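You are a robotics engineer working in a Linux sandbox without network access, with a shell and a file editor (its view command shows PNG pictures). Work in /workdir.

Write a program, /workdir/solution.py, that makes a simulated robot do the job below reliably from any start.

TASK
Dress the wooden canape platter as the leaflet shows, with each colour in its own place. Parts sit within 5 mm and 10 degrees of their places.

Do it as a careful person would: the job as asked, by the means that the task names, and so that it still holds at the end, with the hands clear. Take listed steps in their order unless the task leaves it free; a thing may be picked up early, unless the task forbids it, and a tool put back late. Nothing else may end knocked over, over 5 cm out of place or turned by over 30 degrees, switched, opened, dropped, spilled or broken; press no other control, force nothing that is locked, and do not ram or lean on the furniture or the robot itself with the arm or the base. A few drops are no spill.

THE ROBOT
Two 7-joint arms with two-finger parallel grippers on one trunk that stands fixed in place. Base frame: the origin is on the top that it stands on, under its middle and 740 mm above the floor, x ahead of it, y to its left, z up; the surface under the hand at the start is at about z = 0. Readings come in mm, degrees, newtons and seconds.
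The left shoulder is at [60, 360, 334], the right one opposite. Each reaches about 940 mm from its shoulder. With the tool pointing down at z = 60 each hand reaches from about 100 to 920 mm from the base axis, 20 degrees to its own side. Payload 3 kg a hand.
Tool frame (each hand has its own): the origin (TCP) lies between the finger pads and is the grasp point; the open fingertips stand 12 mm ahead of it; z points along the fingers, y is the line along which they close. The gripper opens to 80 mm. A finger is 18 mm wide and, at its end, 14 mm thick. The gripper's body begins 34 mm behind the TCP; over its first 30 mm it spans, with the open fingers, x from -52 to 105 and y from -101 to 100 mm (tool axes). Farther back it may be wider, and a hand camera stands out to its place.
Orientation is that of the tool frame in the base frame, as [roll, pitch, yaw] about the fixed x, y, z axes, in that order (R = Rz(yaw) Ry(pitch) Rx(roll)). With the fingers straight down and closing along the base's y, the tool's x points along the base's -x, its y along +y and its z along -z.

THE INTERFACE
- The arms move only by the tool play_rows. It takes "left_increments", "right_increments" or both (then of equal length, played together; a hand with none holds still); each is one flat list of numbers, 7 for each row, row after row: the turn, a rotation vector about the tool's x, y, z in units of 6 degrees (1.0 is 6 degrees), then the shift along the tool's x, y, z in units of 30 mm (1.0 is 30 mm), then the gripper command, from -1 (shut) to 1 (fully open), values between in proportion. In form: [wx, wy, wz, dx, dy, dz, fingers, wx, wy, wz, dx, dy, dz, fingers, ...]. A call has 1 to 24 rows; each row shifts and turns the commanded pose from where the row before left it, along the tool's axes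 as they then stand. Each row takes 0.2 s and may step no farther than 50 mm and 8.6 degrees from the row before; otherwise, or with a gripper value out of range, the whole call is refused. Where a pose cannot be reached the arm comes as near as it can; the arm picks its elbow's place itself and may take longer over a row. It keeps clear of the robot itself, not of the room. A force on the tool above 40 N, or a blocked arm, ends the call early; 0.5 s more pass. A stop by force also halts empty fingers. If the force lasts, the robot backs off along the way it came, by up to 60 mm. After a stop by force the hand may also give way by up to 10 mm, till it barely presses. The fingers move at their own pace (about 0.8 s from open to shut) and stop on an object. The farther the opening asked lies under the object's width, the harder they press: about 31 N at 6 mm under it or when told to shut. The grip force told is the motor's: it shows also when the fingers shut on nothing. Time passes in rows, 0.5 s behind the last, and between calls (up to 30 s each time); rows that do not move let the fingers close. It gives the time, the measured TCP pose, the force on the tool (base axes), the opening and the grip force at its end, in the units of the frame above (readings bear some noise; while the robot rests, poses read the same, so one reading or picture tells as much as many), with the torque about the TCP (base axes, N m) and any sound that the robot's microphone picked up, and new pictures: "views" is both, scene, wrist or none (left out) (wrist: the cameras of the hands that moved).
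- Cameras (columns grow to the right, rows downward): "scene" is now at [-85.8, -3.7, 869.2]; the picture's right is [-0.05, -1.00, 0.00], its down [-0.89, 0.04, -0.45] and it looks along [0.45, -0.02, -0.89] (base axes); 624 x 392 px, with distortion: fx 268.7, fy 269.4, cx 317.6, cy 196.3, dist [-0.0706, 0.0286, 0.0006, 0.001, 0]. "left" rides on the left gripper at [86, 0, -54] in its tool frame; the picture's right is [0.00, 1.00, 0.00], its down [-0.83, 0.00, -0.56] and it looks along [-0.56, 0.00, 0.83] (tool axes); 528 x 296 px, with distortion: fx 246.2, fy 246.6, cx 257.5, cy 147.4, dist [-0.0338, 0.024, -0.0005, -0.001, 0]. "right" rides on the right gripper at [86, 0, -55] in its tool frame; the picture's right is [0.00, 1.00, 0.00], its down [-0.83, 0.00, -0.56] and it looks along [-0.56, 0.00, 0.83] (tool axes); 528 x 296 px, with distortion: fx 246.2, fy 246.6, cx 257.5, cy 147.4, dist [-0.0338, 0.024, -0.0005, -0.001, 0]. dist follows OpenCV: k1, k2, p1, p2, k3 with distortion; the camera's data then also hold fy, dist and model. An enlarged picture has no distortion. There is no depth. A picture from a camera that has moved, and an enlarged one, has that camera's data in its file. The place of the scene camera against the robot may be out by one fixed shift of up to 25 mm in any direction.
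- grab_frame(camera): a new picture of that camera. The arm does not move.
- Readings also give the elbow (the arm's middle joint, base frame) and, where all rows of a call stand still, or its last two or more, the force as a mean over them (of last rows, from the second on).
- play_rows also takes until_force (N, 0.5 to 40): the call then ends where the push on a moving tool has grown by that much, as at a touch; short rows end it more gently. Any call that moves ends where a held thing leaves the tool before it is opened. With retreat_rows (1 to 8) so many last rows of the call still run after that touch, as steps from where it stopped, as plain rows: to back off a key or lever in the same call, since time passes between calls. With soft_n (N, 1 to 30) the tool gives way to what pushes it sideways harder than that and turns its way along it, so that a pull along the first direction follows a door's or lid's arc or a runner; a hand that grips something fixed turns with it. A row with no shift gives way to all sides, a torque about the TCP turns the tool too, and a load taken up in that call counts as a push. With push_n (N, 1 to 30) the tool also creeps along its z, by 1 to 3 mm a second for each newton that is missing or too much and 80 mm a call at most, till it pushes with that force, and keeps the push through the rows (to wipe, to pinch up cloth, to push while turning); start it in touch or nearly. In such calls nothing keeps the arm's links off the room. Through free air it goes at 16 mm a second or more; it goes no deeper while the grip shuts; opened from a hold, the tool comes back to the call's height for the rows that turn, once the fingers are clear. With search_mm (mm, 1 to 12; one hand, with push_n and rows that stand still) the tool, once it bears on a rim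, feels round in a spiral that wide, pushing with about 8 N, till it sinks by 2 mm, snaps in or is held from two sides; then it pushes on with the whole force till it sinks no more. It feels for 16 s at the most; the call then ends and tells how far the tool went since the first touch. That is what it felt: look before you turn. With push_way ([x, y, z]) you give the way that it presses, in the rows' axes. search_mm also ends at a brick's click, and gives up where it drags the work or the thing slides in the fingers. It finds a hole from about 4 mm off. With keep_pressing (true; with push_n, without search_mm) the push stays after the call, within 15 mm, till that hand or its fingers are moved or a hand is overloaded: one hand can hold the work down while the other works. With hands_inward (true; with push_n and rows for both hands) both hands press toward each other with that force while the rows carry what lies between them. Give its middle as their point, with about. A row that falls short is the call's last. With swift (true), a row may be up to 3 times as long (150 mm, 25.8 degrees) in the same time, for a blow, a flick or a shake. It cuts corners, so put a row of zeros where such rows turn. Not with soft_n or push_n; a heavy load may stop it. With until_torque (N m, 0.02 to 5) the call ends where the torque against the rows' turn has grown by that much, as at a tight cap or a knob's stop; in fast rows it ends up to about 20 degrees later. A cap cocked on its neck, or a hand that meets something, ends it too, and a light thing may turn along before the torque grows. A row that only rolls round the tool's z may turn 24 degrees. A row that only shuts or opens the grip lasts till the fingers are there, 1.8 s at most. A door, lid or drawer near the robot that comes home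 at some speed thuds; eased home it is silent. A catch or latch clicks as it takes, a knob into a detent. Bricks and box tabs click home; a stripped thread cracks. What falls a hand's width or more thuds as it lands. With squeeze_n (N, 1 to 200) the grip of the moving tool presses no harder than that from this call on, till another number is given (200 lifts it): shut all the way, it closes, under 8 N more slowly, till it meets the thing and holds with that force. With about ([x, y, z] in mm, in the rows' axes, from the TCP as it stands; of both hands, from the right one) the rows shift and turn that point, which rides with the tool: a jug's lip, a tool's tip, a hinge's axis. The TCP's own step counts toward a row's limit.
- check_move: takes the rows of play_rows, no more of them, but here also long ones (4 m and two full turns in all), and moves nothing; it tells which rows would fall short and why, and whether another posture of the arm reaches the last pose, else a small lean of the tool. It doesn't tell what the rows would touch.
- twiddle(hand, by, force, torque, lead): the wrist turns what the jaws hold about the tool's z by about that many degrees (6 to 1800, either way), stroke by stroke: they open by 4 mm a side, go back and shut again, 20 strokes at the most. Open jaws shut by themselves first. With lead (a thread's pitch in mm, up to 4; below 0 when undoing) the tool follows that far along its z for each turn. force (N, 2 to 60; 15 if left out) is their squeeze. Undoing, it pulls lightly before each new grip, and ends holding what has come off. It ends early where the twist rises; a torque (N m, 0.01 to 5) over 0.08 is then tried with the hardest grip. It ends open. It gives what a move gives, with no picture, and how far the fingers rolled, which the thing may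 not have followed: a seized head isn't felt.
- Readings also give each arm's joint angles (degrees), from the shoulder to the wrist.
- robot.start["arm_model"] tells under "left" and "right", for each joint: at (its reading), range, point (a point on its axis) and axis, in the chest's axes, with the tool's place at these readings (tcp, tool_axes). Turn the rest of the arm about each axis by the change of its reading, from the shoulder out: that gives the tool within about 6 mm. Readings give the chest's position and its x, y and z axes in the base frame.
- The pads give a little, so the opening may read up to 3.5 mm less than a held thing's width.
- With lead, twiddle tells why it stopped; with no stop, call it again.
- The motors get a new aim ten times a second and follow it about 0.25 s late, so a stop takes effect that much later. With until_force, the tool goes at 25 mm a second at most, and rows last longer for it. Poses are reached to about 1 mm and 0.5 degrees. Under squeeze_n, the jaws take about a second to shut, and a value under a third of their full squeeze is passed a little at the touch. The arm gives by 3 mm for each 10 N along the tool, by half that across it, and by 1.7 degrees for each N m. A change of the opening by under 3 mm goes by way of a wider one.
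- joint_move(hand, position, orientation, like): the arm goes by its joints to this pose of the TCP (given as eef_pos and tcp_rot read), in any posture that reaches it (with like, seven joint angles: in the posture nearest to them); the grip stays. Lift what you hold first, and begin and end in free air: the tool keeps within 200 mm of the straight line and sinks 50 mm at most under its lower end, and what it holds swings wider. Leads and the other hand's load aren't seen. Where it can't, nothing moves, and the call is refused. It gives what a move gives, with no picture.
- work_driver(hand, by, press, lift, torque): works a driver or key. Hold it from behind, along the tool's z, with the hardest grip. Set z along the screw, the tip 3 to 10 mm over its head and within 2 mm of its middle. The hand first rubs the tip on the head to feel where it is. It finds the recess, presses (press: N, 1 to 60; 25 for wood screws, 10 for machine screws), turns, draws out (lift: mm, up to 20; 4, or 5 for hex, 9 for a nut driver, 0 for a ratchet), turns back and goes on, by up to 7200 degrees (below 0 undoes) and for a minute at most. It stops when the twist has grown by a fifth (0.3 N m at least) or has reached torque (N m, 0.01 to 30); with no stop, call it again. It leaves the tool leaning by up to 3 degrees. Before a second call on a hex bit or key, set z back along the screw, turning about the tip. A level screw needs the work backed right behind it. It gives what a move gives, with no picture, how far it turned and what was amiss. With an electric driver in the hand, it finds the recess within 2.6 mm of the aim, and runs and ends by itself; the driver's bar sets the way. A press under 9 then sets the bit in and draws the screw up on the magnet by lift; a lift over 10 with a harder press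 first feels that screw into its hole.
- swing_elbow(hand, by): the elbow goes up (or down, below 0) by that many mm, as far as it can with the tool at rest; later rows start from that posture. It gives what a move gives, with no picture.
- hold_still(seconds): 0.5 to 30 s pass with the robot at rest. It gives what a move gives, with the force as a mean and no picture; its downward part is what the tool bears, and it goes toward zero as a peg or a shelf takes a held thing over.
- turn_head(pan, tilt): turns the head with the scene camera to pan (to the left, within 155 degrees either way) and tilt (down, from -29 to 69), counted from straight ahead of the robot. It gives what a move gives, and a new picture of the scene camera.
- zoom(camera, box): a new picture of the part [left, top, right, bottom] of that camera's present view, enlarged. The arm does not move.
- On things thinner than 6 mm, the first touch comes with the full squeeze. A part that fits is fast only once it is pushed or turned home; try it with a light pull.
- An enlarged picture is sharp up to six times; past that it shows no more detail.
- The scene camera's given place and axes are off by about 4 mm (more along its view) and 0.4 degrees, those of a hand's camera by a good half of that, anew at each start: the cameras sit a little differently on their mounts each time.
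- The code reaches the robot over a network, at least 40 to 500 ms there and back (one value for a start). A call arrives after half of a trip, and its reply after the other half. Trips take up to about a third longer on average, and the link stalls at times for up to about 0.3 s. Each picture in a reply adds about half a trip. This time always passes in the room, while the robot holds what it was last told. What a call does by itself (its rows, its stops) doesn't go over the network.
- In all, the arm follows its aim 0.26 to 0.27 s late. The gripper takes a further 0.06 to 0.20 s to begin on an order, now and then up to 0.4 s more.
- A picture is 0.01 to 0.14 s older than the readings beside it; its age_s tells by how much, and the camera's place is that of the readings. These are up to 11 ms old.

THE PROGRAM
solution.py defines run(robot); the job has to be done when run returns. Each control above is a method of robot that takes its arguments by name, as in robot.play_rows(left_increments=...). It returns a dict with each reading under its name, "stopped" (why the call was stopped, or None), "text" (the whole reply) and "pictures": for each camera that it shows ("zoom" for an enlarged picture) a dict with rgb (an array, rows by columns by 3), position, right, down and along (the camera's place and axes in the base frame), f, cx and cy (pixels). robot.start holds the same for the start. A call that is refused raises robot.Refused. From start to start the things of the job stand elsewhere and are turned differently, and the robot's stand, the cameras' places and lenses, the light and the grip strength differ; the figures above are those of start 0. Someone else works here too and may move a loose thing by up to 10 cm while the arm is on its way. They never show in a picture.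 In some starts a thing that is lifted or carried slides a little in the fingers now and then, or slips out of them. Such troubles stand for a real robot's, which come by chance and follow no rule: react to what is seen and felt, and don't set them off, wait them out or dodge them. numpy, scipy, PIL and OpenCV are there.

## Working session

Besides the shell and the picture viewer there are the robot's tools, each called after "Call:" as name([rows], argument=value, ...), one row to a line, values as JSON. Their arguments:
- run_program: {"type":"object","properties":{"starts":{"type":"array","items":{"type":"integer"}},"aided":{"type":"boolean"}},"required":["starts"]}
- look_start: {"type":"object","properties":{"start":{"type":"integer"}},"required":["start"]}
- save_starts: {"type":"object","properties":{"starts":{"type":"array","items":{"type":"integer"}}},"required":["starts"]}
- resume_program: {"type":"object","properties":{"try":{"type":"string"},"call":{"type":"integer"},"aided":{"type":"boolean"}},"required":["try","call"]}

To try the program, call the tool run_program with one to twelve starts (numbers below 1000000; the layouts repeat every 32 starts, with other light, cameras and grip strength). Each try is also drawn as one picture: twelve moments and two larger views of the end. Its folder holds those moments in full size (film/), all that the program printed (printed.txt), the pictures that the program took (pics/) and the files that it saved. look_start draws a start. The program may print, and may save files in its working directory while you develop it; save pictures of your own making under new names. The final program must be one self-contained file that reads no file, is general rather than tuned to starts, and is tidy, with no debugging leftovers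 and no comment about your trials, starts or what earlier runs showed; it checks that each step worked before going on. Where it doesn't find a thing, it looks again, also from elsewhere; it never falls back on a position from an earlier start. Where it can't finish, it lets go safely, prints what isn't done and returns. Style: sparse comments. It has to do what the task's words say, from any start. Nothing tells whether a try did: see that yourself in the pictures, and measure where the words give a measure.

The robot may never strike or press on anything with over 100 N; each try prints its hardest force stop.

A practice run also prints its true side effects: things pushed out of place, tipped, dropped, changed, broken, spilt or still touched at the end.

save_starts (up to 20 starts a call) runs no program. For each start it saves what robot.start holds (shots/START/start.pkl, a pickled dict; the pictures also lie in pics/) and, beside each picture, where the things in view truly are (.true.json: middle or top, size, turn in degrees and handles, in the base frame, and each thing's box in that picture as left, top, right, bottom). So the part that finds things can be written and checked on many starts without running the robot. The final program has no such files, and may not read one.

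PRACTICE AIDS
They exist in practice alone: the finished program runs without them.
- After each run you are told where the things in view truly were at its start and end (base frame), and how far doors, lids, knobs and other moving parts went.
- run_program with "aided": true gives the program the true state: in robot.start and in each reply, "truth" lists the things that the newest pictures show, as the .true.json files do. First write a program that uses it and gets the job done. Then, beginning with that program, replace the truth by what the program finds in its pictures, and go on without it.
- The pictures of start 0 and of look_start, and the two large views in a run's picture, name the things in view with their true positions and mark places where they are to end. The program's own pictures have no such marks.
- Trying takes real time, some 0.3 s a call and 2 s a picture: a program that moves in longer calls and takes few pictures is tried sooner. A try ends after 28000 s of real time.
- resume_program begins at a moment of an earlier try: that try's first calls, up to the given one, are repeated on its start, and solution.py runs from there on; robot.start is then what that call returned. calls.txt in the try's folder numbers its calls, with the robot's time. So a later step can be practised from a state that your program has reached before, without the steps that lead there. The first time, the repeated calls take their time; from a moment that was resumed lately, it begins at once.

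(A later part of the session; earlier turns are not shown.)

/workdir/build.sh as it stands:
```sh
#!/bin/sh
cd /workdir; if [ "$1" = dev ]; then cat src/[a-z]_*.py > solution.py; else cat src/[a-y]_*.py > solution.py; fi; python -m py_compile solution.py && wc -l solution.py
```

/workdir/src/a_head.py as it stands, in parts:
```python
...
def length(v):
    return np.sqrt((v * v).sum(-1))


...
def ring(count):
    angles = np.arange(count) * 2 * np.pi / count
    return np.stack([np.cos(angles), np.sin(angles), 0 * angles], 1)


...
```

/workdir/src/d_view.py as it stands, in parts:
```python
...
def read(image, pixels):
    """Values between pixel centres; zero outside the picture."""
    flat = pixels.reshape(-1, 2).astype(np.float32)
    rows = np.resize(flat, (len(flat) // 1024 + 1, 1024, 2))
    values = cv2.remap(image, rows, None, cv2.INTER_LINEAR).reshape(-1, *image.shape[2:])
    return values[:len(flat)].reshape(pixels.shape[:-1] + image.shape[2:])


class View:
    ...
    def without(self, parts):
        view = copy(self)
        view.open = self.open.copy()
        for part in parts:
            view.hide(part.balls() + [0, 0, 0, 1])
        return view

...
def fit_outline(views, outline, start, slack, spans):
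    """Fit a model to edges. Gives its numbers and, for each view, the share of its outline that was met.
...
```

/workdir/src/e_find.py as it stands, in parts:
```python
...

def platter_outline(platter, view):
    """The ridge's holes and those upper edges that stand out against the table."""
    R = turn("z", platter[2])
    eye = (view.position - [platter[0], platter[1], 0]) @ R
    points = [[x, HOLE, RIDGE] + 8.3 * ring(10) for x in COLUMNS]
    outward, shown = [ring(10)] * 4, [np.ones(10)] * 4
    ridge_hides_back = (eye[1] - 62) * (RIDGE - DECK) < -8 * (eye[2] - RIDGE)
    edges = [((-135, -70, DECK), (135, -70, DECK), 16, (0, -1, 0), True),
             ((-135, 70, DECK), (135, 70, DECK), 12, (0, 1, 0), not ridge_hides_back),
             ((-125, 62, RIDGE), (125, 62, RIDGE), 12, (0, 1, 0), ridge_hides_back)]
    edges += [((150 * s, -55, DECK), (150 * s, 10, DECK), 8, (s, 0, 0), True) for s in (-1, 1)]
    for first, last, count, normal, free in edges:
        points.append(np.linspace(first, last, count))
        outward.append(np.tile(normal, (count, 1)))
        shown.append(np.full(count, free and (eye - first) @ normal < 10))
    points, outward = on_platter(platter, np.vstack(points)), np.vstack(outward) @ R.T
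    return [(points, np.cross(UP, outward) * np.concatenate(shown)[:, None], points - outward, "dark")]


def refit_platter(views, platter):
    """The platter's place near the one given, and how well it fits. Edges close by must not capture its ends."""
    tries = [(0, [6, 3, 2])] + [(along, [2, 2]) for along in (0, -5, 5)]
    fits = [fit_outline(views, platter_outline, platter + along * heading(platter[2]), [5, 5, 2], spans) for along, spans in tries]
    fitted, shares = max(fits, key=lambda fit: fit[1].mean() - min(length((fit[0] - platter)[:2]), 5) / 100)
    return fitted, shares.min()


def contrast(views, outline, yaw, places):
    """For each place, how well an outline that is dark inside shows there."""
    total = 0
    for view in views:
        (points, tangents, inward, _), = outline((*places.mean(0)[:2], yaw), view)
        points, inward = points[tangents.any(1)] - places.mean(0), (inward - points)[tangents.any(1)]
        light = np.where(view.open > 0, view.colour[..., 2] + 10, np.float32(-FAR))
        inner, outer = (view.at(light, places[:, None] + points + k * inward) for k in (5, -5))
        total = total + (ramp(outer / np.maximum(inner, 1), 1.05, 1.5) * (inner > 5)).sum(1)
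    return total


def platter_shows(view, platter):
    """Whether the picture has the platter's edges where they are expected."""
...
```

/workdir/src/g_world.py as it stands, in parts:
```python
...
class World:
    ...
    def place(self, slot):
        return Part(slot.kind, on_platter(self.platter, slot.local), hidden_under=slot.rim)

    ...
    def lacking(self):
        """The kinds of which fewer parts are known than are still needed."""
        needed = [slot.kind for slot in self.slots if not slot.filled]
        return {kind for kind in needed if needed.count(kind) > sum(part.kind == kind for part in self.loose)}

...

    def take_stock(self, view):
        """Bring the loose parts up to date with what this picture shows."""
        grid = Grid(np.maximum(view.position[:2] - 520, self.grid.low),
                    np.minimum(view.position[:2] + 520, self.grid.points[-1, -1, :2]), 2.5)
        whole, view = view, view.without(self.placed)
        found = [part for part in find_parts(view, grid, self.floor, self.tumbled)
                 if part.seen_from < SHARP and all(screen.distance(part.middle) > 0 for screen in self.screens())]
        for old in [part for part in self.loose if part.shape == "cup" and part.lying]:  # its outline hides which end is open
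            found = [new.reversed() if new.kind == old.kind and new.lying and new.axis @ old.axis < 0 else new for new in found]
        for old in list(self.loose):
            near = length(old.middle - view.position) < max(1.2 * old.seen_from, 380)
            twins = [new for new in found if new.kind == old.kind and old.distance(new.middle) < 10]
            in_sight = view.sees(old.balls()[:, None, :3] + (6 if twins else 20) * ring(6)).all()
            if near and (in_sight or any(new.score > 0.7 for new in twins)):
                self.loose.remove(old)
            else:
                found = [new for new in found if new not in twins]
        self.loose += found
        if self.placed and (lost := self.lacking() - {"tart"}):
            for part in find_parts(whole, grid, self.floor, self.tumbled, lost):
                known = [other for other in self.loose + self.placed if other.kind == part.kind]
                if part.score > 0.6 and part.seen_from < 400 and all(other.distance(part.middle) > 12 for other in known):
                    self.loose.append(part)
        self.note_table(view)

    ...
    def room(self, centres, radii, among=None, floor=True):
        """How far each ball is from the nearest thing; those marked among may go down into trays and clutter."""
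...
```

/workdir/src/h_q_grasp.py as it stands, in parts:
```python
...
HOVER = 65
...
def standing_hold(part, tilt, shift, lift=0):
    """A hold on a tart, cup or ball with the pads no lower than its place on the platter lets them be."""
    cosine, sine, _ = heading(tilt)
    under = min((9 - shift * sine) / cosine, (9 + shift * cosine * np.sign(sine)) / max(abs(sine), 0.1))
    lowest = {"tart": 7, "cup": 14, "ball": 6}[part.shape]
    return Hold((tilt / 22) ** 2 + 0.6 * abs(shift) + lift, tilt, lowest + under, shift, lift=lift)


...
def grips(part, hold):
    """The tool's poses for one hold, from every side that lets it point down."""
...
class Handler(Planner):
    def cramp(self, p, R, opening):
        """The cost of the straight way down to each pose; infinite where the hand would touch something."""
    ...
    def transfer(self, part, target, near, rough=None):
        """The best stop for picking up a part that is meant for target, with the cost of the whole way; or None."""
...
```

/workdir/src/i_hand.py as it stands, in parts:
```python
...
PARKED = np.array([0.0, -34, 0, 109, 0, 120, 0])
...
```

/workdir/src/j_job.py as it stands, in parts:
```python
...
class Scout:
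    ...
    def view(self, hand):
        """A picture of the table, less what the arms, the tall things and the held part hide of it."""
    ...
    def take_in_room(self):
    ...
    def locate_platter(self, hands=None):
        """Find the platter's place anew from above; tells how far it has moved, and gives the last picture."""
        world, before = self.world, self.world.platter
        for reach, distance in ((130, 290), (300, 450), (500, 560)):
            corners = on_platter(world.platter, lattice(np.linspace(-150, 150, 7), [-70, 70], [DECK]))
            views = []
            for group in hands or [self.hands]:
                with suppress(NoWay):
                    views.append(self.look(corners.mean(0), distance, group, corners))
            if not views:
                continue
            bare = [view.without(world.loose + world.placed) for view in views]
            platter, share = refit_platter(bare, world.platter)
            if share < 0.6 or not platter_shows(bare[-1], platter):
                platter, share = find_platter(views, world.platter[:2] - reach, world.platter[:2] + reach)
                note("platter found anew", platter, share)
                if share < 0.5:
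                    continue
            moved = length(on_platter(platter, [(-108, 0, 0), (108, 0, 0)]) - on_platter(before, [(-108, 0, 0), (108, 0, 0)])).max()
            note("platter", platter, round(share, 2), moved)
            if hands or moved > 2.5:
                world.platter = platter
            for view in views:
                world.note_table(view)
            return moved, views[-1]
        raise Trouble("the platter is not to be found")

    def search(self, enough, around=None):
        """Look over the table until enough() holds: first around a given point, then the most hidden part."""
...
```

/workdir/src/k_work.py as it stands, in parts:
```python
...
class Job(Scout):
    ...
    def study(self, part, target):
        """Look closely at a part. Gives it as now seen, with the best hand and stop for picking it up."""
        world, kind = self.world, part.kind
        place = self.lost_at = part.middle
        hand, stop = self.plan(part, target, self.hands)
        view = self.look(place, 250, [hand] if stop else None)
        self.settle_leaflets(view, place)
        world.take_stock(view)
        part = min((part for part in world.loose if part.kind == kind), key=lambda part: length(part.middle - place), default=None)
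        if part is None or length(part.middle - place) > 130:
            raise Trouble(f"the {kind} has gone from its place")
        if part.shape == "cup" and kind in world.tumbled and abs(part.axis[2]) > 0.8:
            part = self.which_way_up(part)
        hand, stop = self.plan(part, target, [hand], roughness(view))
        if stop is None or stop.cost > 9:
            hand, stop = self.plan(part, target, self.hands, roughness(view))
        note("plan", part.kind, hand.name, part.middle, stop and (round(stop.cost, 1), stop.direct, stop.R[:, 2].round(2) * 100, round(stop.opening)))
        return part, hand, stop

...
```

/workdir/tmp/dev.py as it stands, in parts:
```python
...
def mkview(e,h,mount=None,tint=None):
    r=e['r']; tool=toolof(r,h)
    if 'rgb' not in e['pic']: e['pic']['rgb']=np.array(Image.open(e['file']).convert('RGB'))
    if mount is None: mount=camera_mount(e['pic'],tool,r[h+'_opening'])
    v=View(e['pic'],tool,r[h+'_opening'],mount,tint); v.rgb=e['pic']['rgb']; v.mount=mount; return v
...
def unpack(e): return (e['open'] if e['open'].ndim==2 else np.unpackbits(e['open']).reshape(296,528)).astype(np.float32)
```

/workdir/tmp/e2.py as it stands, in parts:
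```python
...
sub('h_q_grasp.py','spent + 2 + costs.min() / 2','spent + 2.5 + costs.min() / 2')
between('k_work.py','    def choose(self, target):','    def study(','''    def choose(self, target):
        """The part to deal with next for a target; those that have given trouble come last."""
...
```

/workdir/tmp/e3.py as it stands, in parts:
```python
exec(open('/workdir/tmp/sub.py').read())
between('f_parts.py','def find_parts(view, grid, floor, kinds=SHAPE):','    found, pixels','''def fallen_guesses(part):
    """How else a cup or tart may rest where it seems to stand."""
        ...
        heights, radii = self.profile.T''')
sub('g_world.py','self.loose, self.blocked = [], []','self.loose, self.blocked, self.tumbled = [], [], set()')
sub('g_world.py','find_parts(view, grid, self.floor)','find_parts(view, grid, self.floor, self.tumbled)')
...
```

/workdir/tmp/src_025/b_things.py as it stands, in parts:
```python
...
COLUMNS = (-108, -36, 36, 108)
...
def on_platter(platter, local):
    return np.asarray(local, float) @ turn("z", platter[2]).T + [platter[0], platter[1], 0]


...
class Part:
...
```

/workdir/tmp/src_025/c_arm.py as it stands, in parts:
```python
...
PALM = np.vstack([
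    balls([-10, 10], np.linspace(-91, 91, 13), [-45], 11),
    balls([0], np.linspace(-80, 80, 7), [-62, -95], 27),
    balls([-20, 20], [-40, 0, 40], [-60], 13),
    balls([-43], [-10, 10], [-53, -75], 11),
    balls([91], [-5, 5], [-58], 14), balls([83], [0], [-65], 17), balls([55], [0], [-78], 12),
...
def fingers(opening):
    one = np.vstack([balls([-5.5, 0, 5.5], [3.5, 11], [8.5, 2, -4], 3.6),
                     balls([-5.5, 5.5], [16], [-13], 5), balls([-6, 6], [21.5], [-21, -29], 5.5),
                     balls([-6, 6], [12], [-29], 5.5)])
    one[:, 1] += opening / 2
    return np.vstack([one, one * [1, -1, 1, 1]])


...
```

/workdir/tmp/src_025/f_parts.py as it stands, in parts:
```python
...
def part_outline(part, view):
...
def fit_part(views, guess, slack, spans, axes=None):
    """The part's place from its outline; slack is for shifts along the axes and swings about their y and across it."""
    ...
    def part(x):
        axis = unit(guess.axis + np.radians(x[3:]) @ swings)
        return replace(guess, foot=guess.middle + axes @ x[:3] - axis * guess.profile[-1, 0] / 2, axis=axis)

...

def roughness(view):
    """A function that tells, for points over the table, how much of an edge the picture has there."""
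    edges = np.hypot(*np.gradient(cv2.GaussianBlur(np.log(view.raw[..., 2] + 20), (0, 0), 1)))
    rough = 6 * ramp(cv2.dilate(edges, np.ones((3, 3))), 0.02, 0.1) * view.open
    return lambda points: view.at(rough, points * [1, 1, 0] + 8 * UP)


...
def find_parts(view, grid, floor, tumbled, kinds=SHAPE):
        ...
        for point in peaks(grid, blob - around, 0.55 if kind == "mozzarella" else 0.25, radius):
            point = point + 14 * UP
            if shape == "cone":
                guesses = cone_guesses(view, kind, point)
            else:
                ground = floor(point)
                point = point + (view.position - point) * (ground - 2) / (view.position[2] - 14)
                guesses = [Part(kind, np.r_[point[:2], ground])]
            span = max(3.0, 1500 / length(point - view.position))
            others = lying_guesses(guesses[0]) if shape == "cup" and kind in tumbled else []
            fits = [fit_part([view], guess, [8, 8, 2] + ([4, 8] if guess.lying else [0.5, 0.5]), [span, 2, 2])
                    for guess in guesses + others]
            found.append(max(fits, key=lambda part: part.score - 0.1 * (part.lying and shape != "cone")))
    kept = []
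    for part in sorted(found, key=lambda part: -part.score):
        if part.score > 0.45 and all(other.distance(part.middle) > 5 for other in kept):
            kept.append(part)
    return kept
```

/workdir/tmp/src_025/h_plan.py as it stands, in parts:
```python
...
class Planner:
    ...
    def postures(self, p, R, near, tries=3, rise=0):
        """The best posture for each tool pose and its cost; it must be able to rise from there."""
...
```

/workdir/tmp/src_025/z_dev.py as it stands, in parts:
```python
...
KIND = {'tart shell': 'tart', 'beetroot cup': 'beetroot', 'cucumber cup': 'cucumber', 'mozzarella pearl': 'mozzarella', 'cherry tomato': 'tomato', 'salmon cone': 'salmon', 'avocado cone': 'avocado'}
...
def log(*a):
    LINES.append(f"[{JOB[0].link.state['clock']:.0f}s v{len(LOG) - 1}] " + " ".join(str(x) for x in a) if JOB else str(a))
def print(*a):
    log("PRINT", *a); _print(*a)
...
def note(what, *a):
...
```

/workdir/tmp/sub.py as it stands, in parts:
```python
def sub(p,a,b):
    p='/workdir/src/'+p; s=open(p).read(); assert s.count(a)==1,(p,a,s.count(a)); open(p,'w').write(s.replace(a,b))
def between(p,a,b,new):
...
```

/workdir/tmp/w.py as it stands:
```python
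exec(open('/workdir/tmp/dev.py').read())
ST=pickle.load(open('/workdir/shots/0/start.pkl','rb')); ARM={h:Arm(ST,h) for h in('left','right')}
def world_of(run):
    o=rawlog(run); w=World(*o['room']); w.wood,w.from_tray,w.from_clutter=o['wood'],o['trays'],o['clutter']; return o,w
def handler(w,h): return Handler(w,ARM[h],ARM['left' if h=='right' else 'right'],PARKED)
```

```bash
cd /workdir; cat > tmp/e.py <<'E'
exec(open('/workdir/tmp/sub.py').read())
between('e_find.py','def refit_platter(','def contrast(','')
sub('e_find.py','def platter_outline(platter, view):','def platter_outline(platter, view, holes=COLUMNS):')
sub('e_find.py','''8.3 * ring(10) for x in COLUMNS]
    outward, shown = [ring(10)] * 4, [np.ones(10)] * 4''','''8.3 * ring(10) for x in holes]
    outward, shown = [ring(10)] * len(holes), [np.ones(10)] * len(holes)''')
sub('g_world.py','''    def take_stock(self, view):''','''    def fit_platter(self, views):
        """The platter's place near the one last known, and how well it fits; a cone stands in for the hole that it fills."""
        cones = [slot for slot in self.steps[-1] if slot.filled]
        holes = [slot.local[0] for slot in self.steps[-1] if not slot.filled]

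        def outline(platter, view):
            parts = [replace(self.place(slot), foot=on_platter(platter, slot.local)) for slot in cones]
            return platter_outline(platter, view, holes) + [part_outline(part, view)[0] for part in parts]

        views = [view.without(self.loose + [part for part in self.placed if part.shape != "cone"]) for view in views]
        platter, shares = fit_outline(views, outline, self.platter, [5, 5, 2], [6, 3, 2])
        return platter, shares.min()

    def take_stock(self, view):''')
sub('j_job.py','''            bare = [view.without(world.loose + world.placed) for view in views]
            platter, share = refit_platter(bare, world.platter)
            if share < 0.6 or not platter_shows(bare[-1], platter):''','''            platter, share = world.fit_platter(views)
            if share < 0.55 or not platter_shows(views[-1].without(world.loose + world.placed), platter):''')
E
python tmp/e.py; cat > tmp/t.py <<'E'
exec(open('/workdir/tmp/w.py').read())
import re
for run in sorted(r.split('/')[-1] for r in glob.glob('/workdir/runs/02[023]*')):
    if '84' in run: continue
    try: o,w=world_of(run)
    except Exception: continue
    L=open(f'/workdir/runs/{run}/log.txt').read().split('\n'); prev=None; out=[]; placed={}
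    for l in L:
        m=re.match(r'\[\d+s v(\d+)\] platter \[(.*?)\] \[[\d. ]+\] ([\d.]+)$',l)
        if not m: continue
        i=int(m[1]); pl=np.array(m[2].split(),float); e=o['log'][i]; T=[t for t in e['truth'] if 'platter' in t['name']]
        if prev is not None and T:
            v=mkview(e,e['hand'],e['mount'],e['tint']); v.open=unpack(e); w.platter=prev
            n=sum('cone' in t['name'] and t['centre'][2]==67 for t in e['truth'])
            for s in w.slots: s.filled=any(KIND.get(t['name'])==s.kind and length(w.place(s).middle-t['centre'])<8 for t in e['truth']) or n==3 and len(e['truth'])==16 and not any('cone' in t['name'] and t['centre'][2]<40 for t in e['truth'])
            c=np.array(T[0]['centre'][:2])
            if n:
                f,s=w.fit_platter([v]); w.platter=prev+[4,-3,1]; g,_=w.fit_platter([v])
                out.append(f'{n}:{length(pl[:2]-c):.1f}>{length(f[:2]-c):.1f}/{length(g[:2]-c):.1f}({s:.2f})')
            if length(pl[:2]-c)<3: prev=pl
        else: prev=pl
    if out: print(run,' '.join(out))
E
python tmp/t.py
```

```text
023_start66 3:0.8>1.1/1.1(0.55) 3:0.4>0.9/0.9(0.77)
023_start75 3:4.5>1.0/1.0(0.74) 3:4.5>0.8/0.8(0.74) 3:4.8>1.1/1.1(0.76) 3:4.2>0.9/0.9(0.73) 3:4.6>1.0/1.0(0.75) 3:4.8>1.2/1.2(0.73)
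023_start76 3:0.8>1.1/1.1(0.76) 3:0.7>1.1/1.1(0.77)
023_start77 3:1.1>0.6/0.6(0.81)
023_start79 2:0.5>0.5/0.5(0.80) 3:0.4>0.6/0.6(0.76)
023_start81 2:0.7>0.8/0.8(0.81) 3:0.6>0.7/0.7(0.85)
023_start83 3:0.4>0.5/0.5(0.79)
```

```bash
cd /workdir; cat > tmp/e.py <<'E'
exec(open('/workdir/tmp/sub.py').read())
sub('f_parts.py','''def roughness(view):''','''def fit_resting(view, guess):
    span = max(3.0, 1500 / length(guess.middle - view.position))
    return fit_part([view], guess, [8, 8, 2] + ([4, 8] if guess.lying else [0.5, 0.5]), [span, 2, 2])


def roughness(view):''')
sub('f_parts.py','''            span = max(3.0, 1500 / length(point - view.position))
''','')
sub('f_parts.py','''            fits = [fit_part([view], guess, [8, 8, 2] + ([4, 8] if guess.lying else [0.5, 0.5]), [span, 2, 2])
                    for guess in guesses + others]
''','''            fits = [fit_resting(view, guess) for guess in guesses + others]
''')
sub('k_work.py','''        world.take_stock(view)
        part = min((part''','''        world.take_stock(view)
        if part in world.loose:  # too much of it is hidden to find it afresh
            world.loose.remove(part)
            world.loose += [seen for seen in [fit_resting(view, part)] if seen.score > 0.4]
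        part = min((part''')
E
python tmp/e.py; cat > tmp/t7.py <<'E'
exec(open('/workdir/tmp/w.py').read())
o,w=world_of('023_start71')
for s in w.slots[:9]: s.filled=True
for c in ([178.,-365,0.3],[179.5,-365,0.3],[177,-364,0.3]):
  part=Part('tomato',np.array(c)); w.loose=[part]
  for h in ARM:
    t0=time.time(); s=handler(w,h).transfer(part,w.place(w.slots[9]),PARKED); print(h,s and (round(s.cost,1),s.p,s.R[:,2],s.opening,s.direct),round(time.time()-t0,1))
E
python tmp/t7.py; python tmp/sv.py 023_start71:$(grep -m3 "plan tomato.*None" runs/023_start71/log.txt | sed 's/.* v\([0-9]*\)\].*/\1/' | paste -sd,)
```

```text
left None 7.5
right (np.float64(17.7), array([ 185.2 , -371.04,   17.39]), array([-0.61,  0.51, -0.6 ]), np.float64(31.577037877558723), True) 8.0
left None 7.4
right (np.float64(16.1), array([ 186.7 , -371.04,   17.39]), array([-0.61,  0.51, -0.6 ]), np.float64(31.577037877558723), True) 8.1
left None 7.3
right None 7.6
```

View /workdir/tmp/g.png

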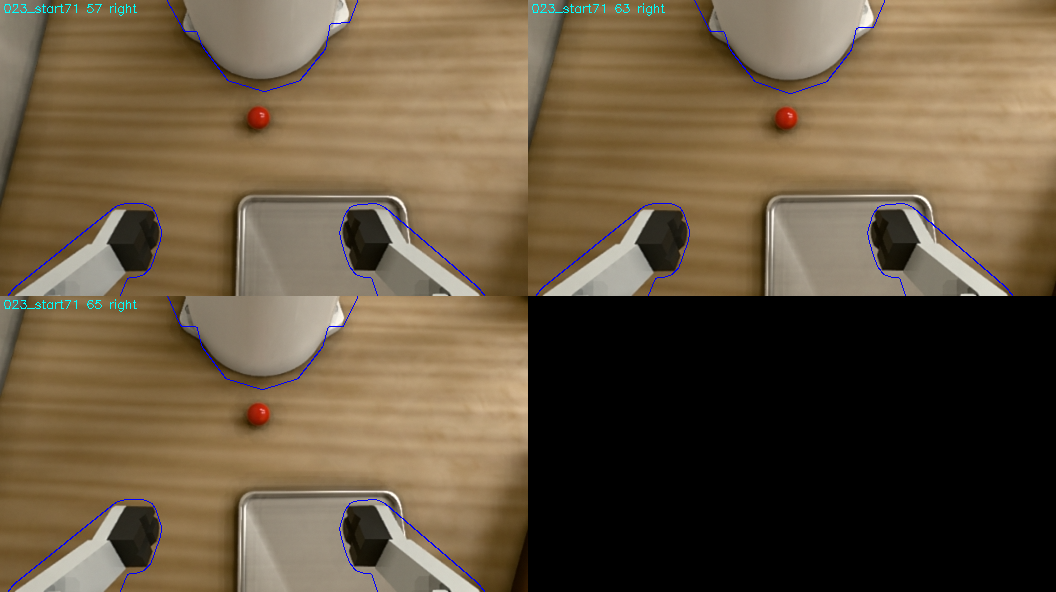

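```bash
cd /workdir; cat > tmp/t7.py <<'E'
exec(open('/workdir/tmp/w.py').read())
o,w=world_of('023_start71')
part=Part('tomato',np.array([177,-364,0.3])); w.loose=[part]
pl=handler(w,'right'); H=np.vstack([PALM+[0,0,0,1.5],fingers(32)]); arm=pl.arm
print(arm.low,arm.high)
for hold in [standing_hold(part,t,s,l) for t,s,l in [(42,7,0),(53,7,0),(53,4,3),(56,2,6)]]:
    print(hold)
    p,R=grips(part,hold)
    for a,b in zip(p,R):
        if b[0,2]<-0.35:
            c=H[:,:3]@b.T+a; r=w.room(c,H[:,3],np.arange(len(H))>=len(PALM)); k=r.argmin(); cr=pl.cramp(a[None],b[None],32)[0]
            q,cost=pl.postures(a[None],b[None],PARKED,30,HOVER); q0,c0=pl.postures(a[None],b[None],PARKED,30)
            print('  ',b[:,2],round(r[k],1),H[k],c[k].round(),'cramp',round(cr,1),'post',cost,c0,q0.round()[0])
E
python tmp/t7.py
```

```text
[-164.  -99. -164.    6. -164.  -33. -209.] [164.  99. 164. 174. 164. 179. 119.]
Hold(cost=7.844628099173555, tilt=42, height=np.float64(11.807866256372506), shift=7, skew=0, lift=0)
   [-0.67  0.   -0.74] -17.3 [ 91.    5.  -58.   15.5] [ 157. -359.  122.] cramp inf post [inf] [2.97] [ 68.  27. -49. 169.  43.  47. -31.]
   [-0.66 -0.12 -0.74] -17.8 [ 91.    5.  -58.   15.5] [ 157. -363.  122.] cramp inf post [inf] [3.33] [ 86.  38. -55. 168.  53.  53. -41.]
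   [-0.63 -0.23 -0.74] -17.6 [ 91.    5.  -58.   15.5] [ 157. -366.  122.] cramp inf post [inf] [3.36] [ 85.  32. -51. 170.  44.  45. -38.]
   [-0.58 -0.33 -0.74] -16.7 [ 91.    5.  -58.   15.5] [ 157. -370.  122.] cramp inf post [inf] [inf] [  4.  14.   4. 173. -26.  37.   5.]
   [-0.51 -0.43 -0.74] -15.0 [ 91.    5.  -58.   15.5] [ 159. -373.  122.] cramp inf post [inf] [inf] [  6.  14.   6. 173. -34.  37.   7.]
   [-0.43 -0.51 -0.74] -12.8 [ 91.    5.  -58.   15.5] [ 160. -376.  122.] cramp inf post [inf] [inf] [  7.  14.   8. 174. -43.  37.   9.]
   [-0.43  0.51 -0.74] -13.7 [ 91.   -5.  -58.   15.5] [ 160. -352.  122.] cramp inf post [inf] [3.24] [ 52.  31. -55. 170.  67.  59. -27.]
   [-0.51  0.43 -0.74] -15.8 [ 91.   -5.  -58.   15.5] [ 159. -355.  122.] cramp inf post [inf] [3.02] [ 51.  28. -51. 169.  59.  54. -26.]
   [-0.58  0.33 -0.74] -17.1 [ 91.   -5.  -58.   15.5] [ 157. -358.  122.] cramp inf post [inf] [2.99] [ 59.  30. -53. 169.  57.  55. -29.]
   [-0.63  0.23 -0.74] -17.8 [ 91.   -5.  -58.   15.5] [ 157. -362.  122.] cramp inf post [inf] [2.72] [ 45.  21. -41. 170.  41.  44. -22.]
   [-0.66  0.12 -0.74] -17.7 [ 91.   -5.  -58.   15.5] [ 157. -365.  122.] cramp inf post [inf] [2.75] [ 52.  22. -42. 170.  38.  44. -23.]
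Hold(cost=10.003719008264463, tilt=53, height=np.float64(11.665447518759478), shift=7, skew=0, lift=0)
   [-0.8  0.  -0.6] -8.9 [-43.  -10.  -53.   12.5] [ 255. -374.   15.] cramp inf post [1.48] [1.47] [ -1.  20.   0. 164.  -1.  48.   0.]
   [-0.79 -0.14 -0.6 ] -8.9 [-43.  -10.  -53.   12.5] [ 255. -360.   15.] cramp inf post [1.5] [1.5] [  1.  20.   2. 164.  -8.  49.   2.]
   [-0.75 -0.27 -0.6 ] -9.5 [-43.   10.  -53.   12.5] [ 247. -328.   15.] cramp inf post [1.55] [1.55] [  5.  20.   3. 165. -14.  48.   3.]
   [-0.69 -0.4  -0.6 ] -8.9 [-43.  -10.  -53.   12.5] [ 249. -334.   15.] cramp inf post [1.64] [1.63] [  2.  21.   9. 165. -23.  49.   6.]
   [-0.61 -0.51 -0.6 ] -8.2 [-43.  -10.  -53.   12.5] [ 243. -322.   15.] cramp inf post [inf] [1.75] [  5.  21.  11. 166. -30.  49.   8.]
   [-0.51 -0.61 -0.6 ] -5.9 [ 5.5 27.   8.5  3.6] [ 156. -347.   17.] cramp inf post [inf] [1.92] [ 12.  20.   8. 167. -35.  49.   8.]
   [-0.4  -0.69 -0.6 ] -16.3 [ 10.   91.  -45.   12.5] [ 118. -284.   52.] cramp inf post [inf] [2.16] [ 15.  20.  10. 168. -42.  49.  10.]
   [-0.4   0.69 -0.6 ] -9.9 [ 10.  -91.  -45.   12.5] [ 118. -444.   52.] cramp inf post [2.93] [2.07] [-12.  21. -14. 167.  41.  50. -11.]
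   [-0.51  0.61 -0.6 ] -4.5 [  5.5 -27.    8.5   3.6] [ 156. -381.   17.] cramp inf post [inf] [1.85] [ -8.  21. -13. 166.  35.  50.  -9.]
   [-0.61  0.51 -0.6 ] -0.6 [  5.5 -27.    8.5   3.6] [ 159. -384.   17.] cramp inf post [2.13] [1.72] [ -6.  21. -11. 165.  28.  50.  -8.]
   [-0.69  0.4  -0.6 ] -3.5 [-43.   10.  -53.   12.5] [ 249. -394.   15.] cramp inf post [1.63] [1.63] [-11.  20.  -4. 165.  18.  48.  -4.]
   [-0.75  0.27 -0.6 ] -8.9 [-43.   10.  -53.   12.5] [ 253. -381.   15.] cramp inf post [1.55] [1.55] [ -8.  20.  -2. 165.  11.  48.  -2.]
   [-0.79  0.14 -0.6 ] -9.2 [-43.  -10.  -53.   12.5] [ 252. -387.   15.] cramp inf post [1.49] [1.49] [ -3.  20.  -2. 164.   6.  49.  -2.]
Hold(cost=11.203719008264462, tilt=53, height=np.float64(15.646581983620708), shift=4, skew=0, lift=3)
   [-0.8  0.  -0.6] -5.9 [-43.  -10.  -53.   12.5] [ 252. -374.   18.] cramp inf post [1.53] [1.53] [ -1.  19.   0. 165.  -1.  49.   0.]
   [-0.79 -0.14 -0.6 ] -5.9 [-43.  -10.  -53.   12.5] [ 252. -361.   18.] cramp inf post [1.55] [1.55] [  2.  19.   2. 165.  -8.  49.   1.]
   [-0.75 -0.27 -0.6 ] -5.9 [-43.  -10.  -53.   12.5] [ 251. -348.   18.] cramp inf post [1.61] [1.6] [  2.  19.   5. 165. -15.  49.   4.]
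   [-0.69 -0.4  -0.6 ] -6.2 [-43.  -10.  -53.   12.5] [ 247. -335.   18.] cramp inf post [inf] [1.69] [  1.  20.   9. 166. -24.  49.   6.]
   [-0.61 -0.51 -0.6 ] -4.7 [ 5.5 27.   8.5  3.6] [ 157. -346.   20.] cramp inf post [inf] [1.82] [ 10.  19.   6. 167. -27.  49.   6.]
   [-0.51 -0.61 -0.6 ] -8.1 [ 5.5 27.   8.5  3.6] [ 154. -349.   20.] cramp inf post [inf] [2.] [ 13.  19.   8. 168. -34.  49.   7.]
   [-0.4  -0.69 -0.6 ] -19.3 [ 10.   91.  -45.   12.5] [ 116. -287.   56.] cramp inf post [inf] [2.26] [ 14.  19.  11. 169. -42.  49.  10.]
   [-0.4   0.69 -0.6 ] -12.9 [ 10.  -91.  -45.   12.5] [ 116. -441.   56.] cramp inf post [inf] [2.14] [ -5.  20. -19. 168.  44.  52. -12.]
   [-0.51  0.61 -0.6 ] -6.9 [  5.5 -27.    8.5   3.6] [ 154. -379.   20.] cramp inf post [3.31] [1.91] [-10.  20. -12. 167.  34.  50.  -8.]
   [-0.61  0.51 -0.6 ] -3.3 [  5.5 -27.    8.5   3.6] [ 157. -382.   20.] cramp inf post [2.37] [1.77] [ -9.  19.  -9. 166.  27.  49.  -6.]
   [-0.69  0.4  -0.6 ] -2.1 [-43.   10.  -53.   12.5] [ 247. -393.   18.] cramp inf post [6.81] [1.68] [ -2.  20. -11. 166.  22.  50.  -7.]
   [-0.75  0.27 -0.6 ] -6.2 [-43.   10.  -53.   12.5] [ 251. -380.   18.] cramp inf post [1.6] [1.6] [ -2.  19.  -7. 165.  14.  49.  -4.]
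   [-0.79  0.14 -0.6 ] -5.9 [-43.   10.  -53.   12.5] [ 252. -367.   18.] cramp inf post [1.54] [1.54] [ -1.  19.  -4. 165.   7.  49.  -2.]
Hold(cost=13.679338842975206, tilt=56, height=np.float64(18.20497857022), shift=2, skew=0, lift=6)
   [-0.83  0.   -0.56] -4.1 [-43.  -10.  -53.   12.5] [ 249. -374.   20.] cramp inf post [1.41] [1.41] [ -1.  20.   0. 164.  -1.  53.   0.]
   [-0.82 -0.14 -0.56] -4.3 [-43.   10.  -53.   12.5] [ 247. -342.   20.] cramp inf post [1.43] [1.43] [  2.  20.   2. 164.  -7.  53.   1.]
   [-0.78 -0.28 -0.56] -4.1 [-43.  -10.  -53.   12.5] [ 249. -349.   20.] cramp inf post [1.48] [1.48] [  5.  20.   3. 164. -13.  52.   2.]
   [-0.72 -0.41 -0.56] -4.2 [-43.  -10.  -53.   12.5] [ 245. -336.   20.] cramp inf post [1.57] [1.56] [  8.  20.   5. 165. -20.  52.   4.]
   [-0.64 -0.53 -0.56] -6.4 [ 5.5 27.   8.5  3.6] [ 155. -347.   26.] cramp inf post [inf] [1.68] [ 11.  20.   6. 166. -26.  52.   5.]
   [-0.53 -0.64 -0.56] -9.5 [ 5.5 27.   8.5  3.6] [ 153. -351.   26.] cramp inf post [inf] [1.84] [  8.  20.  12. 166. -35.  53.   8.]
   [-0.41 -0.72 -0.56] -19.4 [ 10.   91.  -45.   12.5] [ 116. -287.   60.] cramp inf post [inf] [2.07] [ 13.  20.  13. 168. -40.  53.   9.]
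   [-0.41  0.72 -0.56] -13.0 [ 10.  -91.  -45.   12.5] [ 116. -441.   60.] cramp inf post [2.63] [2.03] [-18.  20. -10. 167.  37.  52.  -8.]
   [-0.53  0.64 -0.56] -8.4 [  5.5 -27.    8.5   3.6] [ 153. -377.   26.] cramp inf post [2.42] [1.78] [-10.  20. -13. 166.  32.  53.  -8.]
   [-0.64  0.53 -0.56] -5.0 [  5.5 -27.    8.5   3.6] [ 155. -381.   26.] cramp inf post [1.65] [1.65] [-14.  20.  -6. 165.  23.  52.  -4.]
   [-0.72  0.41 -0.56] -1.0 [  5.5 -27.    8.5   3.6] [ 159. -385.   26.] cramp inf post [1.56] [1.56] [ -9.  20.  -6. 164.  18.  53.  -4.]
   [-0.78  0.28 -0.56] -4.3 [-43.   10.  -53.   12.5] [ 249. -379.   20.] cramp inf post [1.48] [1.48] [ -8.  20.  -3. 164.  11.  52.  -2.]
   [-0.82  0.14 -0.56] -4.1 [-43.   10.  -53.   12.5] [ 250. -367.   20.] cramp inf post [1.42] [1.42] [ -3.  20.  -2. 164.   5.  53.  -1.]
```

```bash
cd /workdir; grep -m1 "platter \[.*\[(" runs/023_start71/log.txt; cat > tmp/x_cones.py <<'E'

def _cones(self):
    self.take_in_room(); self.locate_platter([[hand] for hand in self.hands]); world = self.world
    if any(length(world.platter[:2] - k) < 6 for k in FULL):
        self.take_in_room = lambda: 0; return _dress(self)
    self.search(lambda: not world.lacking()); note("stock", world)
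    for slot in world.slots[:12]: slot.filled = True
    self.inspect = lambda: 0; self.take_in_room = lambda: 0; lp = self.locate_platter
    self.locate_platter = lambda hands=None: (0, None) if hands else lp()
    _dress(self)
_dress = Job.dress
Job.dress = _cones
E
python - <<'E'
import pickle,re
l=[l for l in open('/workdir/runs/023_start71/log.txt') if 'platter' in l][0]; print(l)
E
```

```text
[45s v6] platter [367.6 -78.6 150. ] [([368.0, -78.0, 24.0], 150.0)]
[25s v3] platter found anew [367.6 -78.6 150. ] 0.9285714285714286 [0.5 0.9]
```

```bash
cd /workdir; ./build.sh dev; (echo "FULL=[(368,-78)]"; cat tmp/x_cones.py) >> solution.py; python -m py_compile solution.py; cp -r src tmp/src_026
```

```text
1823 solution.py
```

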